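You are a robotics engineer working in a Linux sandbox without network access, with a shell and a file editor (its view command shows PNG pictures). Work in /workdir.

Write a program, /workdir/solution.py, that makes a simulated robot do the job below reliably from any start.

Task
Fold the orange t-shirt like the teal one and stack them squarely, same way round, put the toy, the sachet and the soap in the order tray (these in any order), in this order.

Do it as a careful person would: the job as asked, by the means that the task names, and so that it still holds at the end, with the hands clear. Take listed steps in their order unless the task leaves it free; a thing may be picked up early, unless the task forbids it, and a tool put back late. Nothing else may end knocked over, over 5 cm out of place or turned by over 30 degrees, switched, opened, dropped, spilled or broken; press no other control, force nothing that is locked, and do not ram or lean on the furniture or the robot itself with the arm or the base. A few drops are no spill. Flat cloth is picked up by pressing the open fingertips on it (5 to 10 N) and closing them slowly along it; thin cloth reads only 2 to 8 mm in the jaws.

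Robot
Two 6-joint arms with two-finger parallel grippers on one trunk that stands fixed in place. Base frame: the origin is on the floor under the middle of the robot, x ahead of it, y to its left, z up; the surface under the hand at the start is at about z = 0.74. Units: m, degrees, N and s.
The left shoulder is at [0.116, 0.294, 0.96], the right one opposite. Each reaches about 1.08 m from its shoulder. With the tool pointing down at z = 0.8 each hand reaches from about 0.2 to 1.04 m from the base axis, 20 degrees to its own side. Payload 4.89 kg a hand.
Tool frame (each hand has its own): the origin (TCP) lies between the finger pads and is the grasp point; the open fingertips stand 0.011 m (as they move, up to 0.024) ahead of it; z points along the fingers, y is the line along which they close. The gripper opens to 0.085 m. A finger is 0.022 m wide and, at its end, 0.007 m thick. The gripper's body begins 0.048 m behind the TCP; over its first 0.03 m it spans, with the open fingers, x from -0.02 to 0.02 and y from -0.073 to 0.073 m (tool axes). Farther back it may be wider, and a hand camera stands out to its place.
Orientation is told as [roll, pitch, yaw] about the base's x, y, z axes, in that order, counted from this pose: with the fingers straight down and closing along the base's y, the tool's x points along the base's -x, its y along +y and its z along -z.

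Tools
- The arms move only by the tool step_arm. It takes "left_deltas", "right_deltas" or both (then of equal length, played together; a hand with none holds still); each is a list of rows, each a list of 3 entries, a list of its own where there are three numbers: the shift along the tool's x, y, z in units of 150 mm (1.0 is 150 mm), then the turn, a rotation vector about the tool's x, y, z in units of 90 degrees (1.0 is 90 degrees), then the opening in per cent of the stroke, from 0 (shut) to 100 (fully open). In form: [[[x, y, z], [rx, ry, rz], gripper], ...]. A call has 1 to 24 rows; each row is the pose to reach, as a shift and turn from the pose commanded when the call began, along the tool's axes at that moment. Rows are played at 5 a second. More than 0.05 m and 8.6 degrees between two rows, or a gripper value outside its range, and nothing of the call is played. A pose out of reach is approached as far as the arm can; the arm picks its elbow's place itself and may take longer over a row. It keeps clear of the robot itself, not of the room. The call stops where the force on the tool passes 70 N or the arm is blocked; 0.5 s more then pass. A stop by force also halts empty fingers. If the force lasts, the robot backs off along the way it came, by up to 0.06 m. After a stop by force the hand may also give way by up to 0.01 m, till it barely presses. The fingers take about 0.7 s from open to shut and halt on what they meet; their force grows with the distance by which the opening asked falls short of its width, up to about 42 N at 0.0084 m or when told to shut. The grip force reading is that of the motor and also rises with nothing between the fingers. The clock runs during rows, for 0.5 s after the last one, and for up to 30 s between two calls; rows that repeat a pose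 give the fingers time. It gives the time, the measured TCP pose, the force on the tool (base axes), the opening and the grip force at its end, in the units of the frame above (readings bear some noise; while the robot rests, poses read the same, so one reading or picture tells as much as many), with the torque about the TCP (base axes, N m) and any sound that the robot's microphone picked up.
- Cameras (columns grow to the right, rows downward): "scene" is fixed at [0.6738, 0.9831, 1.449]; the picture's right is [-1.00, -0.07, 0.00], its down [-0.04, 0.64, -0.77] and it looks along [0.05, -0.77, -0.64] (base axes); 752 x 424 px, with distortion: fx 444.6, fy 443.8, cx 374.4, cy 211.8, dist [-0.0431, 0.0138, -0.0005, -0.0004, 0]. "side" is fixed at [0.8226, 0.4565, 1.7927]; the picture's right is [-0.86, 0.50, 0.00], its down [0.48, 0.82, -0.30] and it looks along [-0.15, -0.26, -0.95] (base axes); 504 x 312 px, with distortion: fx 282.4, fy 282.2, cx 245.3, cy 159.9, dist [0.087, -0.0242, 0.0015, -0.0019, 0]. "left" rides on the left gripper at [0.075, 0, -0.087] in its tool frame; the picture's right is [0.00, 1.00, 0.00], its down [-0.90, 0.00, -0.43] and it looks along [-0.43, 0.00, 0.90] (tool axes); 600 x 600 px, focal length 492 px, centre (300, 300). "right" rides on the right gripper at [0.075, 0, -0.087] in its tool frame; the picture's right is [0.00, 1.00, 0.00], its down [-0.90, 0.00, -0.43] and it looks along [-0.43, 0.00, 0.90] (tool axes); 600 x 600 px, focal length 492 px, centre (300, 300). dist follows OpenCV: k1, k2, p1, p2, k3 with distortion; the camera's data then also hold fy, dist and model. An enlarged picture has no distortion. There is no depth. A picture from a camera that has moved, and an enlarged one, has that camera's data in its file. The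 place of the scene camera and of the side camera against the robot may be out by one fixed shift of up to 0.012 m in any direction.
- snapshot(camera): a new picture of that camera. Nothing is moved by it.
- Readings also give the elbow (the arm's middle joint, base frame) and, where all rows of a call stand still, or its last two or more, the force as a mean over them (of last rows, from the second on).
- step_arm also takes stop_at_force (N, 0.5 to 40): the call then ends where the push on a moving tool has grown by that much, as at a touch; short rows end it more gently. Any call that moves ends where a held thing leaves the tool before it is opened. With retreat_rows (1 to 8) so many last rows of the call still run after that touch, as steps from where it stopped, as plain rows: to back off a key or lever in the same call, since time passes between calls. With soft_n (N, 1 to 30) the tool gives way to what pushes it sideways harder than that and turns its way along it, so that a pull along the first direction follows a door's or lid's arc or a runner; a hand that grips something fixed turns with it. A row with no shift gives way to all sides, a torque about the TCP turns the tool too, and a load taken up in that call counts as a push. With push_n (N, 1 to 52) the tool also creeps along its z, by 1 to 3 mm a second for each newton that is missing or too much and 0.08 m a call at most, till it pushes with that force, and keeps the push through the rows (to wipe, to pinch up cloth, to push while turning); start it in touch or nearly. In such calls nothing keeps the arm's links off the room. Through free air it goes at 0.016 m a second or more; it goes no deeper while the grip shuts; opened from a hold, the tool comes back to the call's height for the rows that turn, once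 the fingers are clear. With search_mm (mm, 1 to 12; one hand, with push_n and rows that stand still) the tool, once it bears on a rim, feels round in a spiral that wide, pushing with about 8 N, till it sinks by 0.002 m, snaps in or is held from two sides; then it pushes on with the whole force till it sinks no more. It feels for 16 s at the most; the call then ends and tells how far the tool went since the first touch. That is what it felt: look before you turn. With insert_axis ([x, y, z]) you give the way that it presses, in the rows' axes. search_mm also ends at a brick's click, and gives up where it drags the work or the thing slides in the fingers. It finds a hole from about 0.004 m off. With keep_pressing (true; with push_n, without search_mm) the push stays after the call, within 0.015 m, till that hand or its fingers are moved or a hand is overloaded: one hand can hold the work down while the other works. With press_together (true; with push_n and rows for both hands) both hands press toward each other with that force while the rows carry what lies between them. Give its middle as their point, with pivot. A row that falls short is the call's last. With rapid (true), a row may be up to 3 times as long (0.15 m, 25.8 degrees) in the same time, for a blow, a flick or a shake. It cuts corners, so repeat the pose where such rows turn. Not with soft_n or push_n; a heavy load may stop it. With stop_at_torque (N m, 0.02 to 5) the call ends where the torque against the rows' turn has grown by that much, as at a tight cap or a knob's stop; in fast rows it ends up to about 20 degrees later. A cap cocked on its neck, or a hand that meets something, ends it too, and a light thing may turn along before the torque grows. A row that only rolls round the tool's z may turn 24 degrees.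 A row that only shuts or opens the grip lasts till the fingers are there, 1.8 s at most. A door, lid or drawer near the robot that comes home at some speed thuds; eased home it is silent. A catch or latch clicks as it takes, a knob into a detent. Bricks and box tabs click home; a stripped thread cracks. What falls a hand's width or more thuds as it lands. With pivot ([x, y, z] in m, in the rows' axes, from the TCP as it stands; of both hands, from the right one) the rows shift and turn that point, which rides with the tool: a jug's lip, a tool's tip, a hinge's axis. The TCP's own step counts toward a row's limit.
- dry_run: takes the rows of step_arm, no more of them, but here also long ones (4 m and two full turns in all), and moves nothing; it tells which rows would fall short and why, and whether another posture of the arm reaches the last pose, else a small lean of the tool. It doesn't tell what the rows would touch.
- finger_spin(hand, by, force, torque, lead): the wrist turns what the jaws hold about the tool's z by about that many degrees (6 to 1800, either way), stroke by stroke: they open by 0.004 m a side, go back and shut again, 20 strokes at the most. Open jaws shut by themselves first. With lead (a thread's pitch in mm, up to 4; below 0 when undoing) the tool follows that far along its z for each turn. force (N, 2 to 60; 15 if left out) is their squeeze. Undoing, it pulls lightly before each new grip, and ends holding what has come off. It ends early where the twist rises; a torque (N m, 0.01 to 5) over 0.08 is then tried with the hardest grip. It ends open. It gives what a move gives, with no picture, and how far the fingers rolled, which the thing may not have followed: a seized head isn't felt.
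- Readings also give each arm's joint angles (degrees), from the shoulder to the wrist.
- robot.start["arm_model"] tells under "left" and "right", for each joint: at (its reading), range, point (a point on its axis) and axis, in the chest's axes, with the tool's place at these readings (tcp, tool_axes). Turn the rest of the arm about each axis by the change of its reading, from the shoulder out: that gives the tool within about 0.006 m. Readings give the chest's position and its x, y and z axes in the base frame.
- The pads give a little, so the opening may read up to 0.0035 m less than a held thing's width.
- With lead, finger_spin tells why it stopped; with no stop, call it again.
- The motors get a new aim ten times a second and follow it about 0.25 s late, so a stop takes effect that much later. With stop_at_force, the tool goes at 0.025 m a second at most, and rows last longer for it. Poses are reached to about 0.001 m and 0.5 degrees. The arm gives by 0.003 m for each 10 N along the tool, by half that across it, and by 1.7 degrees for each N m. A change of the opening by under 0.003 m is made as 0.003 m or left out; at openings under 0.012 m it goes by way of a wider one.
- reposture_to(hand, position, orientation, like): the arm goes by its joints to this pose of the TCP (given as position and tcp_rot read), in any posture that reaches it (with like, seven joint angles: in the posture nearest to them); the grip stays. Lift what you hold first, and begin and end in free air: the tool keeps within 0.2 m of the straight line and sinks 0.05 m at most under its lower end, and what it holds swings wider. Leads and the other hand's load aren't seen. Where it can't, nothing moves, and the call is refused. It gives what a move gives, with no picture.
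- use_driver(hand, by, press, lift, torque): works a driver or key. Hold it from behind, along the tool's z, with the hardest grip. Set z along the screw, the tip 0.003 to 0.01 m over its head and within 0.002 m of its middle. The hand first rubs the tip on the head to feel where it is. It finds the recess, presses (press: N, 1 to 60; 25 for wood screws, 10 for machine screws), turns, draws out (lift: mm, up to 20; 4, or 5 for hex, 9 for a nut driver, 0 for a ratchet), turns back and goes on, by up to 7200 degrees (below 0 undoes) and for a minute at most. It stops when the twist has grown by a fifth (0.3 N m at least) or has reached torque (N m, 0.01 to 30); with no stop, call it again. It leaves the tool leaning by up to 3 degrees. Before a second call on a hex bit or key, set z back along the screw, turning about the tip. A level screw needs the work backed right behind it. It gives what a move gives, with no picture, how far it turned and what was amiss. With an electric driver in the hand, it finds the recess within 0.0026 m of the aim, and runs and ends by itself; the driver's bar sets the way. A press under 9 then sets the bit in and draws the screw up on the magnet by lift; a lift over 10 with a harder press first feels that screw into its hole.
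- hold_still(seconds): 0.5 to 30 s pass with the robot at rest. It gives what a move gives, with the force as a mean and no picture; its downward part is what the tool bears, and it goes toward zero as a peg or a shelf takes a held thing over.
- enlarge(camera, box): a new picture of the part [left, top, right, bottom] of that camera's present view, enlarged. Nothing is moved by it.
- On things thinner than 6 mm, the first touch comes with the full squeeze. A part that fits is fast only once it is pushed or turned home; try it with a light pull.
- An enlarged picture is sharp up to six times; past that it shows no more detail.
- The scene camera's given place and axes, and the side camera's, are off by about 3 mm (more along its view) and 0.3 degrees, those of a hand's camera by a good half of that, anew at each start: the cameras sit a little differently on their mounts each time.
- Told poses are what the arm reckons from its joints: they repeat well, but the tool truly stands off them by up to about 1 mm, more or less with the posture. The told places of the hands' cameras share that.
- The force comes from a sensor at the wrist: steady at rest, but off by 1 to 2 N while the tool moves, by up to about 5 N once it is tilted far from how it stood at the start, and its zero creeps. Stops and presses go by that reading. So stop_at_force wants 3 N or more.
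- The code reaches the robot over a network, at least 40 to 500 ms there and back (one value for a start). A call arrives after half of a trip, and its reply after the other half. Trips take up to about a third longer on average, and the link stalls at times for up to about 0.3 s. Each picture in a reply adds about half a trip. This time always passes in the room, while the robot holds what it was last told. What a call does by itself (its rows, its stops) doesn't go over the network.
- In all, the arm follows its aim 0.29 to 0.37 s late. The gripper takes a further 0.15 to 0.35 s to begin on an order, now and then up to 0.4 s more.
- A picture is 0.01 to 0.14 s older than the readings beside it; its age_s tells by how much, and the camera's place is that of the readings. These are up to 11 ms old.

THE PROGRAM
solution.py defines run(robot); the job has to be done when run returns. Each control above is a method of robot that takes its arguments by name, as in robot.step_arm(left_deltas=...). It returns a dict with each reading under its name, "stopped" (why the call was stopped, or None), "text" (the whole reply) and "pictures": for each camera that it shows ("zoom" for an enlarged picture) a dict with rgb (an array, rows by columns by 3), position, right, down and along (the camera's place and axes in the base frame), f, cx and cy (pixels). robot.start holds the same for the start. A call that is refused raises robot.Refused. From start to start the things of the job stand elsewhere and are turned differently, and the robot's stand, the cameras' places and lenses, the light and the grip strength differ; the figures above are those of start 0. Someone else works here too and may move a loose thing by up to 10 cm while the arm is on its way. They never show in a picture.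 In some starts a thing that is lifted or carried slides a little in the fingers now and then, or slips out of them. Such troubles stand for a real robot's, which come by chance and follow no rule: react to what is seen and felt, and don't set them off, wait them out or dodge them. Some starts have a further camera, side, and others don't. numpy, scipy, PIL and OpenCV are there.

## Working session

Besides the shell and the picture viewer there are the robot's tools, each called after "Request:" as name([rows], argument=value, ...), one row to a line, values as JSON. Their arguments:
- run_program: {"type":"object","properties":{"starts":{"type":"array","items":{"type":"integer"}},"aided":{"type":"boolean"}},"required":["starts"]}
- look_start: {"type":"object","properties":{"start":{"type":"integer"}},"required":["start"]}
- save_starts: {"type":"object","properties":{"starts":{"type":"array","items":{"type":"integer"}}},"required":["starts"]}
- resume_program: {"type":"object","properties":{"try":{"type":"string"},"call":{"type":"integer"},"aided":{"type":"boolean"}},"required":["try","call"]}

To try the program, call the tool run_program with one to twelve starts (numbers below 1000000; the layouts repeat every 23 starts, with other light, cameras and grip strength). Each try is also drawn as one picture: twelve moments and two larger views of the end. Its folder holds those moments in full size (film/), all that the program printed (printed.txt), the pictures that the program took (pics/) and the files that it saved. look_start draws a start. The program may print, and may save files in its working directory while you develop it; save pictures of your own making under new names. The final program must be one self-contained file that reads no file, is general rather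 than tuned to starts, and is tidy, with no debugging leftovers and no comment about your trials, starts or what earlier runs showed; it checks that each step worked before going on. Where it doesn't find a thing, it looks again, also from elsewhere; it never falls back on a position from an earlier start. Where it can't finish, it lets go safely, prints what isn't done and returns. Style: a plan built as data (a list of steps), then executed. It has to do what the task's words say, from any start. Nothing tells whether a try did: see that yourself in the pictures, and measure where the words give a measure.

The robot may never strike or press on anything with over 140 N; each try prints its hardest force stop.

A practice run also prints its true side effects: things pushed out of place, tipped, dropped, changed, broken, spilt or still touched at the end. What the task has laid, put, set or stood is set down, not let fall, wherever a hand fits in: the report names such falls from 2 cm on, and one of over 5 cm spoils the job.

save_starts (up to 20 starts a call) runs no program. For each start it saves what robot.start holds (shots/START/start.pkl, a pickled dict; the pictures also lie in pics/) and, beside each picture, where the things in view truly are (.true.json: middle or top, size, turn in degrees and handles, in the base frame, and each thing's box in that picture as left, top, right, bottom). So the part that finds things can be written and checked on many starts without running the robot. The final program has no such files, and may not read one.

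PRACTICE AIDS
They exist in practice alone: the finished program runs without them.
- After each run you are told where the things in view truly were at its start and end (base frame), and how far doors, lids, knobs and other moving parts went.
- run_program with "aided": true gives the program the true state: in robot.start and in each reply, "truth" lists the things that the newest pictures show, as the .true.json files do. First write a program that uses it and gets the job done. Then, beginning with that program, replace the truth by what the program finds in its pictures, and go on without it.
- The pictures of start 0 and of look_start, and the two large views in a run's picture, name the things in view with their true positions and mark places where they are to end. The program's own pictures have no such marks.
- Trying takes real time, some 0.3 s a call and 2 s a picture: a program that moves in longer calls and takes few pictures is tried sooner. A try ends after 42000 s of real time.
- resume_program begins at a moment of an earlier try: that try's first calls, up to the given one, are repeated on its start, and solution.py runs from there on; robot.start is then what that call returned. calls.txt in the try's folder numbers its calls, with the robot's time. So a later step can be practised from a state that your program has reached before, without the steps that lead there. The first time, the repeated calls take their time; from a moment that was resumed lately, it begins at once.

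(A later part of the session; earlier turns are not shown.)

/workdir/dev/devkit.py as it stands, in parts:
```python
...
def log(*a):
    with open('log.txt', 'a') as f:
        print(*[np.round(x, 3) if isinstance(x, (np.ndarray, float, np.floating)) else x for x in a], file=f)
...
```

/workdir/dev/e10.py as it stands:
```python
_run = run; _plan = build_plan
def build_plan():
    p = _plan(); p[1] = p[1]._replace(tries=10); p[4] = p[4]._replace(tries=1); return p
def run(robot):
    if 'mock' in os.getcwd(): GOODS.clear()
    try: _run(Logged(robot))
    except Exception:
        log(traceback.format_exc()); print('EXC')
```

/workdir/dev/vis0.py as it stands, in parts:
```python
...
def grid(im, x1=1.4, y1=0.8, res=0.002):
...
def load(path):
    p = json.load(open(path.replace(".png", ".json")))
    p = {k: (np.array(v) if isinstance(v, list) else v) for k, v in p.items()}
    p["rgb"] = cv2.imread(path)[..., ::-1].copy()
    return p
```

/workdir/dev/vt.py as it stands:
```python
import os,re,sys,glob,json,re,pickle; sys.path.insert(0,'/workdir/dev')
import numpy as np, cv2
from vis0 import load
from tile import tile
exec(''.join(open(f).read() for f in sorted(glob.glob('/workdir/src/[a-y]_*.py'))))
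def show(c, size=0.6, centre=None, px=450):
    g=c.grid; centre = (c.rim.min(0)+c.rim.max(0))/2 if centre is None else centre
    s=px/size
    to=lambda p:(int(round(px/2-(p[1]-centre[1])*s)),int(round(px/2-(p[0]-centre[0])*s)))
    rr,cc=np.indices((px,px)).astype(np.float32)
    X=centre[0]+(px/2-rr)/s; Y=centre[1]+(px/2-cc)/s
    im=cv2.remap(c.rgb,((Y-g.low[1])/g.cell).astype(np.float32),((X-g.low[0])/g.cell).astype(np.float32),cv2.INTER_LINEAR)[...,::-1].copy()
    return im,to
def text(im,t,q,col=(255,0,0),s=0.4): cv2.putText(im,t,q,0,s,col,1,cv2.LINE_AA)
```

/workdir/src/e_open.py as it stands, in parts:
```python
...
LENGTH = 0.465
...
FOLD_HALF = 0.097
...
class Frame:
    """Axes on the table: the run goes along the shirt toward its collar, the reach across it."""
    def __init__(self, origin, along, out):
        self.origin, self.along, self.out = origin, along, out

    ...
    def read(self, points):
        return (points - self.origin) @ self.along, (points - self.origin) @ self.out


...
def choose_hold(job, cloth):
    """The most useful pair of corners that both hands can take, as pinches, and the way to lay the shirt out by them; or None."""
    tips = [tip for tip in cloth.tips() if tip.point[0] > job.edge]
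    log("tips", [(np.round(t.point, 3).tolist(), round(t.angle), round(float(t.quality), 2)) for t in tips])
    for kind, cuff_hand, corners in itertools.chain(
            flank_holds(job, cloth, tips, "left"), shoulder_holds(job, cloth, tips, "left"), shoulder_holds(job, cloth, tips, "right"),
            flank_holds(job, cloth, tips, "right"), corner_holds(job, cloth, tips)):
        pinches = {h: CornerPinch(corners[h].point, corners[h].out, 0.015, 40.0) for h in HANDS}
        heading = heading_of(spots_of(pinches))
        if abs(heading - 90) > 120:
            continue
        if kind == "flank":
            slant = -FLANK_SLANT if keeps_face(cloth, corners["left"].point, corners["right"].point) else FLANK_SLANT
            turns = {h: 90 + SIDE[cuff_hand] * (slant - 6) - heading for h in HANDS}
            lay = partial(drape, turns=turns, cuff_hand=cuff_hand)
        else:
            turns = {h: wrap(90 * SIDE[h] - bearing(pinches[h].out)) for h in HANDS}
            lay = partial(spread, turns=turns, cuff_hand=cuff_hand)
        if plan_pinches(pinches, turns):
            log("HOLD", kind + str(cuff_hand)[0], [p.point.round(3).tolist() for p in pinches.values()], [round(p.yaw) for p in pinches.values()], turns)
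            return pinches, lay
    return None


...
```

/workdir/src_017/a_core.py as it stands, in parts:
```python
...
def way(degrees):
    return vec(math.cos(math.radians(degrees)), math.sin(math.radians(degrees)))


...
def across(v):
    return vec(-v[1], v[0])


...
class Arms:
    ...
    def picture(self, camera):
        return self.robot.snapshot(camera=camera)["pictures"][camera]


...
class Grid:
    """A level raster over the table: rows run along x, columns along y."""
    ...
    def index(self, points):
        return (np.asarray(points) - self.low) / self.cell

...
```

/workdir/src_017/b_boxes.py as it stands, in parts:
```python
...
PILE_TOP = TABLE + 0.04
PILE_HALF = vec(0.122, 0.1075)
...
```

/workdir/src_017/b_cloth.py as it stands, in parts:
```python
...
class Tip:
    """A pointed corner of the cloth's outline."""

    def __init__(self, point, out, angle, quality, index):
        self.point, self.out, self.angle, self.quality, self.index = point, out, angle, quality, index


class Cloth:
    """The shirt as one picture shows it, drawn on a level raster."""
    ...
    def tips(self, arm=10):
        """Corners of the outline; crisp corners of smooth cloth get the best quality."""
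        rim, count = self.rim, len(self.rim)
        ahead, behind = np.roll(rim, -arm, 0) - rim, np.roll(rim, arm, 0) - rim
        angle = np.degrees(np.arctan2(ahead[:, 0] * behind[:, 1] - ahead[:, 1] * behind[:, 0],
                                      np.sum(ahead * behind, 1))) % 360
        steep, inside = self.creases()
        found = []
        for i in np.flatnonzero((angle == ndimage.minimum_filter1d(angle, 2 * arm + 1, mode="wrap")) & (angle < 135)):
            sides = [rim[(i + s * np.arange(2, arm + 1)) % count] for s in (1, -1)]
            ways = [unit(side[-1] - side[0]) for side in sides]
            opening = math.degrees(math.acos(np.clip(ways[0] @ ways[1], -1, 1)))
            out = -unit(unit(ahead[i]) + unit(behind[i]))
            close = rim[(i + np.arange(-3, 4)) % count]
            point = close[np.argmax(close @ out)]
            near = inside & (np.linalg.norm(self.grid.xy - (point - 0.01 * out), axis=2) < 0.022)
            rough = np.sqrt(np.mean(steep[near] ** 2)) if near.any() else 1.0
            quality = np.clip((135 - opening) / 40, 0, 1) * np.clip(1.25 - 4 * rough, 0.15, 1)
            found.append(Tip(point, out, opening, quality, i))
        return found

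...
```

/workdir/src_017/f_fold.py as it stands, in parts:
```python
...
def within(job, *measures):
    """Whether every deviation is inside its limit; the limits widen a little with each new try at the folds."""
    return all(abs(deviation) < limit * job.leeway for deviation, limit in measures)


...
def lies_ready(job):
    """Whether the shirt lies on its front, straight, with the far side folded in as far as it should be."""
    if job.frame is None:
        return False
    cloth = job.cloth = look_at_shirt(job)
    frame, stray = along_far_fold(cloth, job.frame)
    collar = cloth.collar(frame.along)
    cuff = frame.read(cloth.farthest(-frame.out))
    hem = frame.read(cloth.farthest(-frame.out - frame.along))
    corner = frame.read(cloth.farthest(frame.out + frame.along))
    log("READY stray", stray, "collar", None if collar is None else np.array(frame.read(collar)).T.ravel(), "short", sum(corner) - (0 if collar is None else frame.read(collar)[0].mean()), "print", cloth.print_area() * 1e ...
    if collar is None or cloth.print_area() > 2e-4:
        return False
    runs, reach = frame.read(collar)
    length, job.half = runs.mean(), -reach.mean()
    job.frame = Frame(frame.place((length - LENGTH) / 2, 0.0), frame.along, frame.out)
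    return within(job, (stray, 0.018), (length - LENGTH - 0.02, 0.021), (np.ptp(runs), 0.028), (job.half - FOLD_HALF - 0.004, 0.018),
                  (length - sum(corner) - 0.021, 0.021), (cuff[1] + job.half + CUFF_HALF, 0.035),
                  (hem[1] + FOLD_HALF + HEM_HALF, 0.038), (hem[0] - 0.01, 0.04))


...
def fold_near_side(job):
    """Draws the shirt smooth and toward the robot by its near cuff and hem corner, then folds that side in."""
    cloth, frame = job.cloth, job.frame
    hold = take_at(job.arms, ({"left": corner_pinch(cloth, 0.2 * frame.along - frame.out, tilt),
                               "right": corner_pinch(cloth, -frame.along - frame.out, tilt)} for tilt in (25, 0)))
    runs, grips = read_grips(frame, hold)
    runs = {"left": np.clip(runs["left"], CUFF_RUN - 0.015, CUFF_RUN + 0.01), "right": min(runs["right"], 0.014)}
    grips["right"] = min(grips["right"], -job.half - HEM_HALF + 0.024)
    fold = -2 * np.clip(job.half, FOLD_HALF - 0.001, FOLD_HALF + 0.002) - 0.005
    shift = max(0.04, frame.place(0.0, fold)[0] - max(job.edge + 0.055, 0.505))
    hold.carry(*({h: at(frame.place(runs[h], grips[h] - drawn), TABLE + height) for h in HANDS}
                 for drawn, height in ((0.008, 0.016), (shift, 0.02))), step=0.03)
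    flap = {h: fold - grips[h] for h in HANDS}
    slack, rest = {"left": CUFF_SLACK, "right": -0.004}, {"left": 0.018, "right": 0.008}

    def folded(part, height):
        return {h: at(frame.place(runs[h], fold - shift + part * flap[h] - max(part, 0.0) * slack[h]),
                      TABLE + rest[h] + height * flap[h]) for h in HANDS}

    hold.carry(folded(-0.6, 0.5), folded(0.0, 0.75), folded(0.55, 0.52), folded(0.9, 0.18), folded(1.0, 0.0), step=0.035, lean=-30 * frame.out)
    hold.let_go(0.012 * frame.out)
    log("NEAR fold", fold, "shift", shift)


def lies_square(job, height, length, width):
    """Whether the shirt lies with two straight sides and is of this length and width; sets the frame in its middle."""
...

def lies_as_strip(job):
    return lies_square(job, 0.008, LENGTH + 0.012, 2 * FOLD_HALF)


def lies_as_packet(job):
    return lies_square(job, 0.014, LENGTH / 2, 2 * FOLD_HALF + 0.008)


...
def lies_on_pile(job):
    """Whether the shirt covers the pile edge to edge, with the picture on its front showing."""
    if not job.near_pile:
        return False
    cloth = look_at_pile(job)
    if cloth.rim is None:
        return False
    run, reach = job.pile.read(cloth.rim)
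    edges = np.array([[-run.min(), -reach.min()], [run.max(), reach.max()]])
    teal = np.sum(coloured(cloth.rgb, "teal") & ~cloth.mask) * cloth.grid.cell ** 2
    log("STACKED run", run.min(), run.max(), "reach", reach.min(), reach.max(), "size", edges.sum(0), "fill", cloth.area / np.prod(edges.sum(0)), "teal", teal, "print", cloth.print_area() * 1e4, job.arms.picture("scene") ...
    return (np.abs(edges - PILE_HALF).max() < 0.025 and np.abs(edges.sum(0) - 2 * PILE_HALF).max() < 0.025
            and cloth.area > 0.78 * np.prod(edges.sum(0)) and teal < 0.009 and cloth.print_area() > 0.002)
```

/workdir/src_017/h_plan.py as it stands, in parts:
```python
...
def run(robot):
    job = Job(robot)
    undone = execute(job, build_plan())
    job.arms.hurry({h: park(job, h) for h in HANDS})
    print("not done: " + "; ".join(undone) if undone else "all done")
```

```bash
cd /workdir; sed -i "s/'%6s'%k/'%5s'%k/; s/'%6.0f'/'%5.0f'/g; s/'%6.2f'/'%5.2f'/" dev/t15.py; python3 dev/t15.py 015 016 017
```

```text
          half    cs   len stray cuffr  hemr  hemq   cmd    sl    wh    wc slant    nk    pw pturn   hem  fold foldS    Lf    Rf    Lc    Rc  neck    r0    r1     W  skew   own
/015_69    110     6   482     3     2   -13     8   213   480   206   200     0   -16   210     3     2     8     1   101  -109   117  -113    -6  -128   126   230     5    -7
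/015_70    110     7   474     6    16    -8    11   213   473   206   196     5   -13   216     0     4    10    10   102  -114   114  -118    10  -123   136   233     4    12
/015_71    110    19   474     3     8   -19    20   213   481   205   203    14   -11   213     5     2     6    -7   102  -107   111  -109    -9  -121   131   220     3    -9
/015_72    108     4   484     3    10   -19    19   213   486   215   214     0    -4   221     2    -1    10     3   110  -109   121  -112     4  -127   127   233     3    -0
/015_73    118     3   466     7     8    -9     8   213   467   206   200     2   -20   216     3    -1     9     2   103  -109   111  -112   -20  -127   119   223     2   -19
/015_74    104     8   477     4    26    -9     1   213   481   211   209     5    -2   218     4    -1     8    -4   106  -107   125  -121    -0  -116   135   246     2    -2
/015_75     96    18   476     7    32   -11    15   205   481   200   194    17     3   206     3    10    14     7    98  -105   119   -98     8  -124   128   224    14     1
/015_76    108     5   484     4     8    -9     2   213   484   206   205     3    -8   216    -1    -5    -3    -0   108  -102   118  -112   -10  -122   127   230    -0   -12
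/015_77     96    15   478     8    52    -9     5   205   476   196   187    17    -2   195    -0    16     8     9    86   -96   102  -102    -8  -127   124   204     5    -8
/015_78    102    14   475     4     7   -11    11   208   481   200   197    11    -5   202     2    -1     7     1    92  -108   103  -115   -17  -124   125   218     2   -11
/015_79    104     7   480     4    10    -8     8   213   477   216   204     1    -4   216     4     0    -3   -13   113  -105   119  -112     2  -121   137   231    -0    -2
/015_80    115     3   476     2     6    -6     6   213   474   194   201     2   -14   212     3    -4    -6   -13   107  -107   116  -118    -8  -126   121   234    -1    -7
016_100    110    17   477     5    12    -1    19   213   488   196   197    14   -14   206     0    10     3     2   107  -106   118  -111     4  -128   132   229     3     1
016_101    108    27   481     7    15    -5    10   213   494   210   201    25    -1   221     4     3     9    -2   114  -107   124  -108    24  -130   135   232     4    16
016_102    102     1   466     4    12    -3    15   210   466   182   191     2    -4   199    -2     6    -1     5   100   -97   106   -99    -0  -124   127   206     2    -4
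016_103     88    11   476     8    12    -6     9   205   480   201   197     8     8   206     1    -2     1    -2    91  -107   113  -105     4  -124   132   220    11     1
/016_92     96    23   480     3    39    -8     6   205   493   192   206    22     9   203     1    11    -0    -3   106   -95   122  -106    13  -126   135   228     2     5
/016_92    107    10   484     4    18    -1    10   213   492   204   213     9    -1   213     1    10     7     6   115  -103   130  -108    35  -131   136   237     5    24
/016_93     92    22   478    10    16     4     5   205   489   199   200    20     6   211     1    11     5     2    94  -107   111  -124     1  -127   126   235    -0     8
/016_94    106     9   480     3    10    -2     8   213   485   214   213     5    -2   221    -2     1    -1     4   115  -104   124  -121    22  -125   128   246    -4    20
/016_95    109     6   475     1    10     0     3   213   476   205   204     4    -5   220     1     3    -6    -9   114  -106   127  -107    17  -121   134   234     6     7
/016_96    101     8   480     3    10    -3     7   207   483   205   200     0    -8   215     3    -3     4    -5   110  -105   125  -114    11  -128   129   239     3     5
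/016_97     98    11   471     7    23    -1     9   205   477   191   203     9    -1   204    -0     3    12    12   100  -101   115  -112     8  -124   137   227     2     6
/016_98     95    15   468     2     5     9     8   205   483   206   197    11     1   213     0     5     2     2   110  -106   128  -113    21  -127   127   240     6    13
/016_98    103    13   480     3    21     4     8   211   485   205   197    10    -7   213     3     7    11     3   110  -106   132  -101    15  -132   123   238    13     2
/016_99    100    20   484    14    25   -12    16   205   489   191   185    17    -5   199     1     9     3     0   100  -103   112  -102    14  -129   133   215     7     9
017_115    102     7   476     3   355    -1  -267   203   483   203   191    -1   -11   204     3    -6     5    -2    98  -107   120  -114   -16  -131   120   234     8   -19
017_116     86    28   469    13   361    16  -259   197   482   180   178    28     1   190    -1     1     5     8    83  -100    92  -122     5  -123   130   214    -6    20
017_117     98    17   464     4   339    31  -267   201   471   178   191    19     1   201    -1    11     1     4   101  -107   115  -107    12  -123   136   223     7     9
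017_118     98     9   480     2   359    19  -275   200   487   182   185     8    -4   193     1     6     5     3    92  -105   116  -111    -7  -127   126   227     9    -9
017_119    104    -8   472     4   345    -0  -266   203   478   195   194    -8    -3   204     1    -5    -0    -4   104  -100   118  -109     7  -134   115   227     3     2
017_120    106     9   473     4   344    17  -266   203   475   191   193     6   -14   202    -2     7     3     7    95  -103   105  -118   -25  -118   136   223    -3   -19
017_121    103     7   476     3   352     4  -267   203   482   191   179     2   -17   198     3     9    10     3    87  -107   104  -119   -32  -127   116   222     2   -24
017_122    100     8   471     4   344    19  -256   203   474   190   184     7    -8   197     0     1    10     9    81  -111    94  -111   -12  -127   124   210     6    -0
017_123     95    21   466    10   345    38  -285   197   482   189   200    22    11   201    -3     9    -5     1    96   -99   117  -103    17  -130   126   221     9    11
017_124    110     9   490     6   364    28  -234   203   488   192   191     9   -12   208     4     9     7    -4    99   -99   106  -112   -12  -126   122   218    -3    -9
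017_125    103     6   474     4   353     4  -273   203   481   194   201     5    -2   208    -2    12    -3     2   110  -101   123  -108    10  -127   124   231     3     2
017_126     93    26   469     6   360    28  -266   197   482   197   194    24     5   203    -2    10    -2     4   107   -94   128   -94    31  -128   133   222    11    14
mean       103    12   476     5   122     1   -77   207   481   199   197     9    -5   208     1     4     4     1   102  -104   116  -111     3  -126   128   227     4     1
sd           7     8     6     3   156    14   128     5     6    10     9     8     7     8     2     6     5     6     9     4     9     7    15     4     6    10     4    11
neck     -0.26  0.37 -0.01  0.13 -0.21  0.12  0.20  0.02  0.36  0.17  0.39  0.38  0.62  0.28 -0.28  0.25 -0.23  0.04  0.58  0.25  0.66  0.39  1.00 -0.28  0.48  0.36  0.29  0.92
own      -0.36  0.45 -0.07  0.30 -0.15  0.19  0.15 -0.06  0.32  0.05  0.26  0.48  0.62  0.17 -0.35  0.22 -0.16  0.17  0.35  0.17  0.37  0.14  0.92 -0.17  0.50  0.27  0.06  1.00
nk       -0.76  0.51 -0.17  0.34  0.03  0.26 -0.03 -0.43  0.31 -0.15  0.16  0.57  1.00 -0.16 -0.37  0.29 -0.26  0.11  0.01  0.47  0.22  0.35  0.62 -0.06  0.32 -0.01  0.26  0.62
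wc        0.39 -0.16  0.28 -0.35 -0.58 -0.41  0.56  0.64  0.21  0.69  1.00 -0.21  0.16  0.81  0.14 -0.24 -0.17 -0.30  0.77 -0.10  0.65 -0.10  0.39  0.13  0.32  0.66 -0.11  0.26
skew     -0.25  0.14 -0.13 -0.03 -0.00  0.06 -0.00 -0.16  0.04  0.02 -0.11  0.13  0.26 -0.10  0.06  0.20  0.18  0.12 -0.02 -0.11  0.38  0.69  0.29 -0.35 -0.00 -0.03  1.00  0.06
W         0.27 -0.16  0.29 -0.44 -0.31 -0.19  0.28  0.44  0.35  0.62  0.66 -0.28 -0.01  0.74  0.25 -0.29 -0.08 -0.31  0.71 -0.35  0.78 -0.40  0.36 -0.03  0.15  1.00 -0.03  0.27
r1       -0.13  0.42  0.02  0.13 -0.29 -0.03  0.30  0.17  0.13  0.10  0.32  0.38  0.32  0.19 -0.16  0.22 -0.07  0.06  0.31  0.03  0.24  0.09  0.48  0.48  1.00  0.15 -0.00  0.50
```

```bash
cd /workdir; grep -B8 -A1 "TROUBLE" runs/017_start121/log.txt | cut -c1-200; python3 - <<'E'
import re
p='src/f_fold.py'; s=open(p).read()
s=s.replace("""(np.ptp(runs), 0.028), (job.half - FOLD_HALF - 0.004, 0.018),""","""(np.ptp(runs), 0.022), (job.half - FOLD_HALF - 0.004, 0.011),""")
s=s.replace("np.clip(job.half, FOLD_HALF - 0.001, FOLD_HALF + 0.002)","np.clip(job.half, FOLD_HALF - 0.003, FOLD_HALF + 0.003)")
s=s.replace('''def lies_as_strip(job):
    return lies_square(job, 0.008, LENGTH + 0.012, 2 * FOLD_HALF)
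''','''def lies_as_strip(job):
    """Whether both sides are folded in, with the collar in the middle."""
    if not lies_square(job, 0.008, LENGTH + 0.012, 2 * FOLD_HALF):
        return False
    collar = job.cloth.collar(job.frame.along)
    return collar is None or within(job, (job.frame.read(collar)[1].mean() + 0.003, 0.016))
''')
old=s[s.index("    edges = np.array([[-run.min()"):]
new='''    edges = np.array([[-run.min(), -reach.min()], [run.max(), reach.max()]])
    inward = np.min(PILE_HALF - np.abs(np.dstack(job.pile.read(cloth.grid.xy))), axis=2)
    border, middle = cloth.plain[(inward > 0.012) & (inward < 0.035)].mean(), cloth.plain[inward > 0.035].mean()
    log("STACKED run", run.min(), run.max(), "reach", reach.min(), reach.max(), "size", edges.sum(0), "border", border, "middle", middle, job.arms.picture("scene")["f"])
    return np.abs(edges - PILE_HALF).max() < 0.025 and np.abs(edges.sum(0) - 2 * PILE_HALF).max() < 0.025 and border > 0.8 and 0.55 < middle < 0.9
'''
s=s.replace(old,new); open(p,'w').write(s)
E
cat > dev/t16.py <<'E'
exec(open('/workdir/dev/vt.py').read())
F=lambda x:np.array([float(v) for v in re.findall(r'-?\d+\.?\d*(?:e-?\d+)?',x)])
for d in sum((sorted(glob.glob(f'/workdir/runs/{r}_start*')) for r in sys.argv[1:]),[]):
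    cnt=0
    for l in open(d+'/log.txt'):
        if re.match(r'\[\d+\] snapshot left',l): cnt+=1
        if l.startswith('PILE'): p=F(l); pile=Frame(p[:2],way(p[2]),across(way(p[2])))
        if l.startswith('STACKED'):
            cloth=Cloth(load(sorted(glob.glob(d+'/pics/*_left.png'))[cnt]),Grid(pile.origin-0.25,pile.origin+0.25,0.001),PILE_TOP+0.014)
            inward = np.min(PILE_HALF - np.abs(np.dstack(pile.read(cloth.grid.xy))), axis=2)
            print(d[-12:], round(cloth.plain[(inward > 0.012) & (inward < 0.035)].mean(),2), round(cloth.plain[inward > 0.035].mean(),2), end=' | ')
E
python3 dev/t16.py 014 015 016 017
```

```text
[132] snapshot left t=None real=1
[133] 6r t=274.9 real=5 l [0.837,0.332,0.799] [0,-5,8] F[0.0,0.2,1.0] w0.0436 g0.1  
[134] 1r t=276.8 real=4 l [0.837,0.332,0.77] [0,-5,8] F[0.2,0.5,1.1] w0.0436 g0.0  
[135] 1r t=278.1 real=2 l [0.837,0.332,0.77] [0,-5,8] F[0.1,0.4,1.1] w0.0275 g0.1  
[136] 1r t=279.7 real=3 l [0.837,0.332,0.77] [0,-5,8] F[0.1,0.3,1.1] w0.0248 g0.1  
[137] 1r t=281.2 real=3 l [0.837,0.332,0.77] [0,-5,8] F[0.2,0.5,1.2] w0.0209 g0.1  
[138] 1r t=282.7 real=3 l [0.837,0.332,0.77] [0,-5,8] F[0.1,0.5,1.0] w0.0176 g0.1  
[139] 1r t=284.2 real=2 l [0.837,0.332,0.77] [0,-5,8] F[0.2,0.3,1.0] w0.014 g0.0  
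TROUBLE the toy did not come up
[140] 1r t=285.6 real=2 l [0.837,0.332,0.77] [0,-5,8] F[0.2,0.6,0.9] w0.0328 g0.0 | r [0.558,-0.3,1.09] [0,0,0] F[-0.4,-0.5,0.3] w0.0851 g0.0  
/015_start69 0.92 0.74 | /015_start70 0.98 0.71 | /015_start71 0.98 0.71 | /015_start72 0.95 0.73 | /015_start73 0.92 0.73 | /015_start74 1.0 0.71 | /015_start75 0.95 0.71 | /015_start76 0.96 0.73 | /015_start77 0.87 0.73 | /015_start78 0.93 0.76 | /015_start79 0.99 0.71 | /015_start80 0.92 0.73 | 016_start100 0.96 0.73 | 016_start101 0.96 0.72 | 016_start102 0.92 0.75 | 016_start103 0.97 0.72 | /016_start92 0.99 0.72 | /016_start92 0.97 0.73 | /016_start93 0.96 0.72 | /016_start94 0.95 0.74 | /016_start95 0.99 0.71 | /016_start96 0.94 0.73 | /016_start97 0.98 0.69 | /016_start98 0.94 0.72 | /016_start98 0.85 0.74 | /016_start99 0.92 0.75 | 017_start115 0.89 0.75 | 017_start116 0.86 0.69 | 017_start117 0.98 0.72 | 017_start118 0.91 0.74 | 017_start119 0.84 0.8 | 017_start120 0.97 0.7 | 017_start121 0.82 0.75 | 017_start122 0.82 0.73 | 017_start123 0.92 0.75 | 017_start124 0.95 0.74 | 017_start125 0.92 0.72 | 017_start126 0.89 0.73 | 
```

```bash
cd /workdir; sed -i 's/border > 0.8 and/border > 0.72 and/' src/f_fold.py; cat > dev/final.sh <<'E'
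#!/bin/bash
cd /workdir; cat src/[a-h]_*.py | grep -v '^ *log(' > solution.py; python3 -m py_compile solution.py && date
E
chmod +x dev/final.sh; dev/build.sh dev/e10.py; timeout 500 python3 dev/m5.py 0 2 5 2>&1 | tail -9; cat dev/m5.py | head -80; dev/final.sh; awk '{ if (length($0) > 140) print FILENAME": "FNR": "length($0) }' solution.py; python3 - <<'E'
import ast,collections,re
s=open('/workdir/solution.py').read(); t=ast.parse(s)
words=collections.Counter(re.findall(r'[A-Za-z_]\w*',s))
for n in ast.walk(t):
    if isinstance(n,(ast.FunctionDef,ast.ClassDef)) and words[n.name]<2: print('unused def',n.name)
    if isinstance(n,ast.FunctionDef):
        st={x.id for x in ast.walk(n) if isinstance(x,ast.Name) and isinstance(x.ctx,ast.Store)}|{a.arg for a in n.args.args}
        ld={x.id for x in ast.walk(n) if isinstance(x,ast.Name) and isinstance(x.ctx,ast.Load)}
        if st-ld-{'_','self'}: print(n.name,'unused',st-ld-{'_','self'})
    if isinstance(n,ast.Attribute) and isinstance(n.ctx,ast.Store) and len(re.findall(r'\.'+n.attr+r'\b',s))<2: print('attr',n.attr)
for n in t.body:
    if isinstance(n,ast.Assign):
        for x in ast.walk(n.targets[0]):
            if isinstance(x,ast.Name) and words[x.id]<2: print('const',x.id)
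E
grep -n "log\|truth\|open(" solution.py
```

```text
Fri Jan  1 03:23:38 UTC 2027
S0; S1; HOLD cornersN ; S1; HOLD flankl ; S2; S3; S4; 
   [65] 4r t=10 ['REACH left row 0 0.197 0.131 -66','REACH left row 1 0.197 0.133 -67']

== 2 107
all done
S0; S1; HOLD cornersN ; S1; HOLD flankl ; S2; S3; S4; 
   [65] 4r t=10 ['REACH left row 0 0.197 0.133 -65','REACH left row 1 0.197 0.135 -66']

== 5 106
# whole pipeline on a kinematic mock with drawn pictures; args: start[:dx:dy]
import sys; sys.path.insert(0,'/workdir/dev')
from mock import *
import cv2,re
def camera(m,h):
    a=m.a[h]; n=lambda v:np.array(v)/np.linalg.norm(v)
    return dict(position=m.p[h]+a@np.array([0.075,0,-0.087]),right=a@np.array([0,1.,0]),down=a@n([-.9,0,-.43]),along=a@n([-.43,0,.9]),f=492.,cx=300.,cy=300.,rgb=np.full((600,600,3),170,np.uint8))
def draw(ns,p,poly,z,col):
    poly=np.vstack([np.linspace(a,b,8,endpoint=False) for a,b in zip(poly,np.roll(poly,-1,0))])
    u,v,d=ns['project'](p,np.c_[poly,np.full(len(poly),z)]); k=d>0.02
    if k.sum()>2: cv2.fillPoly(p['rgb'],[np.clip(np.c_[u,v][k]*8,-1e5,1e5).astype(np.int32)],col,cv2.LINE_AA,3)
half=[(0.445,0),(0.451,0.035),(0.465,0.056),(0.415,0.17),(0.36,0.264),(0.267,0.218),(0.28,0.178),(0,0.173)]
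def shirt(far=1,near=1):
    def side(f): return half if f else half[:3]+[(0.445,0.097),(0,0.097)]
    return np.array(side(far)+[(t,-l) for t,l in side(near)[:0:-1]])
def main(arg):
    a=arg.split(':'); st=int(a[0])
    ns=setup(st); S=dict(poly=None,stage='heap')
    way,across,vec=ns['way'],ns['across'],ns['vec']
    def wrapf(name,after):
        f=ns[name]
        def g(*a,**k):
            r=f(*a,**k); after(*a,**k); return r
        ns[name]=g
    def put(P,o,a,n): S['poly']=o+P[:,:1]*a+P[:,1:]*n
    def after_spread(J,hold,turns,cuff_hand):
        kind="shoulders" if cuff_hand else "corners"
        L,R=J.tried; m.taut=0.32
        if kind=='corners' and os.environ.get('MIRROR'):
            S['stage']='r1'; put(shirt(0,1),vec(J.near+0.264,J.left-0.015),way(-90),way(0)); S['poly'][3:5]+=0; ns['shoulder_holds_']=ns['shoulder_holds']; ns['shoulder_holds']=lambda *a:iter(()); S['m']=1
        elif kind=='corners':
            a=way(90); S['stage']='r1'
            P=np.array(half[:3]+[(0,0.056)]+[(t,-l) for t,l in half[:0:-1]]); put(P,L-0.465*a-0.056*way(0),a,way(0))
        else:
            a=way(18); n=way(108); put(shirt(1,0),L-0.35*a-0.25*n,a,n); S['stage']='r2'
    wrapf('spread',after_spread)
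    def after_drape(J,hold,turns,cuff_hand):
        if cuff_hand=='right':
            ns['shoulder_holds']=ns['shoulder_holds_']
            put(shirt(0,1),vec(J.near+0.264,J.left-0.015),way(-90),way(0)); S['stage']='r2'; return
        f=J.frame; S['f']=(f.origin-0.097*f.out,f.along,f.out); put(shirt(0,1),*S['f']); S['stage']='d'
    wrapf('drape',after_drape)
    lg=ns['Hold'].let_go
    def let_go(hold,*a):
        o,al,n=S.get('f',(0,0,0)); T=hold.tips(); lg(hold,*a)
        if S['stage']=='d':
            S['f']=(o+((T['right'][:2]-o)@n+0.045)*n,al,n); put(shirt(0,0),*S['f']); S['stage']='strip'
        elif S['stage']=='strip':
            P=np.array([(0.232,-.1),(0.232,.1),(.465,.1),(.465,-.1)]); put(P,*S['f']); S['stage']='packet'
        elif S['stage']=='packet': S['stage']='stacked'
    ns['Hold'].let_go=let_go
    def pic(m,cam):
        if cam=='scene': return camera(m,'left')
        p=camera(m,cam); th={t['name']:t for t in m.start['truth']}
        def rect(t,l,w,yaw):
            c=np.array(t.get('centre',t.get('top'))[:2]) if len(a)==1 else np.array(a[1:3],float); e=way(yaw)*l/2; b=across(way(yaw))*w/2; return np.array([c+e+b,c+e-b,c-e-b,c-e+b])
        t=th['folded teal t-shirt']; draw(ns,p,rect(t,.23,.205,t['yaw']+90),0.771,(40,130,130))
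        if S['poly'] is None:
            c=np.array(th['orange t-shirt']['centre'][:2]); 
            if len(a)>1: c[0]+=float(a[1])-t.get('centre',t.get('top'))[0]
            S['poly']=c+np.array([(0.1,0.1),(0.05,-0.02),(-0.02,-0.1),(-0.1,-0.05),(-0.05,0.08)])
        if S['stage']=='stacked': draw(ns,p,rect(t,.24,.21,t['yaw']+90),0.795,(200,100,40)); draw(ns,p,rect(t,.06,.06,t['yaw']+90),0.795,(230,230,230)); return p
        draw(ns,p,S['poly'],0.743,(200,100,40))
        if S['stage'] in('r1','r2'): c=S['poly'].mean(0); draw(ns,p,c+0.02*np.array([(1,1),(1,-1),(-1,-1),(-1,1)]),0.743,(230,230,230))
        return p
    m=Mock(st,pic,ns); ns['run'](m)
    L=[l for l in open('log.txt') if not l.startswith(('DRY','   TR'))]
    if len(sys.argv)==2: print(''.join(l[:230].rstrip()+'\n' for l in L if 'snapshot' not in l))
    else:
        for l in L:
            if l.startswith(('STEP',)): print('S'+l.split()[1],end='; ')
            if l.startswith('pinch') and os.environ.get('P'): print(l[l.find('yaw'):].strip().replace('lean ','').replace('yaw ',''),end='; ')
            if 'REACH' in l or 'GAP' in l: print('\n  ',l[:12],l[l.rfind("['"):].strip()[:120])
            if l.startswith(('TROUBLE','HOLD','CHECK')) or 'Error' in l or 'File' in l: print(re.sub(r'\[\[.*','',l.strip())[:70],end='; ')
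        print('\n==',arg,round(m.t))
for st in sys.argv[1:]: main(st)
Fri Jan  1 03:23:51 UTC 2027
solution.py: 754: 142
solution.py: 1180: 143
solution.py: 1240: 141
solution.py: 1283: 147
attr angle
305:    return cv2.morphologyEx(mask.astype(np.uint8), operation, disc(radius)) > 0
380:    shade = np.log(rgb.max(2).astype(np.float32) + 8)
423:        shade = np.log(self.rgb[..., 0].astype(np.float32) + 8)
```

```bash
cd /workdir; python3 - <<'E'
def sub(p,a,b):
    s=open(p).read(); assert s.count(a)==1,(p,a,s.count(a)); open(p,'w').write(s.replace(a,b))
sub('src/b_cloth.py','''    def __init__(self, point, out, angle, quality, index):
        self.point, self.out, self.angle, self.quality, self.index = point, out, angle, quality, index''','''    def __init__(self, point, out, quality, index):
        self.point, self.out, self.quality, self.index = point, out, quality, index''')
sub('src/b_cloth.py','Tip(point, out, opening, quality, i)','Tip(point, out, quality, i)')
sub('src/e_open.py','round(t.angle), ','')
E
dev/final.sh; awk '{ if (length($0) > 128) print FNR": "$0 }' solution.py
```

```text
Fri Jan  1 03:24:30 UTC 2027
116:         gripper = np.array([(0, s * y, z) for s in (1, -1) for y, z in ((half + 0.004, 0.008), (half + 0.02, -0.028), (0.05, -0.063))] +
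118:         self.balls = np.concatenate([position[:, None] + gripper @ axes.transpose(0, 2, 1), shoulder(hand) + np.stack(arm, 1)], 1)
746:             stations.append({h: place + part * slope * SIDE[h] * UP for h, place in bar(vec(x, y), z - TABLE, heading, span).items()})
754:         arms.move({h: [(swept[h], None, None, 2)] * int(sweep.any()) + [(swept[h] + 0.045 * UP - 0.04 * arms.axes[h][:, 2],)] for h in HANDS})
931:         arms.hurry({free: [(arms.position[free] + 0.05 * UP, None, 100), (vec(job.near + 0.05, 0.5 * SIDE[free] - 0.1, 1.1), tool())]})
948:     score = np.minimum(ndimage.distance_transform_edt(cloth.mask) * cloth.grid.cell, 0.05) + np.minimum(off_rim, 0.04) + run / 100
1009:     """The most useful pair of corners that both hands can take, as pinches, and the way to lay the shirt out by them; or None."""
1012:             flank_holds(job, cloth, tips, "left"), shoulder_holds(job, cloth, tips, "left"), shoulder_holds(job, cloth, tips, "right"),
1135:     return within(job, (stray, 0.018), (length - LENGTH - 0.02, 0.021), (np.ptp(runs), 0.022), (job.half - FOLD_HALF - 0.004, 0.011),
1180:     hold.carry(folded(-0.6, 0.5), folded(0.0, 0.75), folded(0.55, 0.52), folded(0.9, 0.18), folded(1.0, 0.0), step=0.035, lean=-30 * frame.out)
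1189:     far, near = (cloth.side(frame.origin, frame.along, out, run.min() + 0.04, run.max() - 0.06) for out in (frame.out, -frame.out))
1240:     hold.carry(station(0.02, 0.035), station(0.2, 0.12), station(0.5, 0.17), station(0.78, 0.125), station(0.95, 0.055), station(1.0, 0.018),
1258:     hold.carry(station(frame, 0.0, 0.035), station(frame, 0.2 * hang, 0.55 * hang), station(frame, 0.6 * hang, hang + top + 0.02),
1283:     return np.abs(edges - PILE_HALF).max() < 0.025 and np.abs(edges.sum(0) - 2 * PILE_HALF).max() < 0.025 and border > 0.72 and 0.55 < middle < 0.9
```

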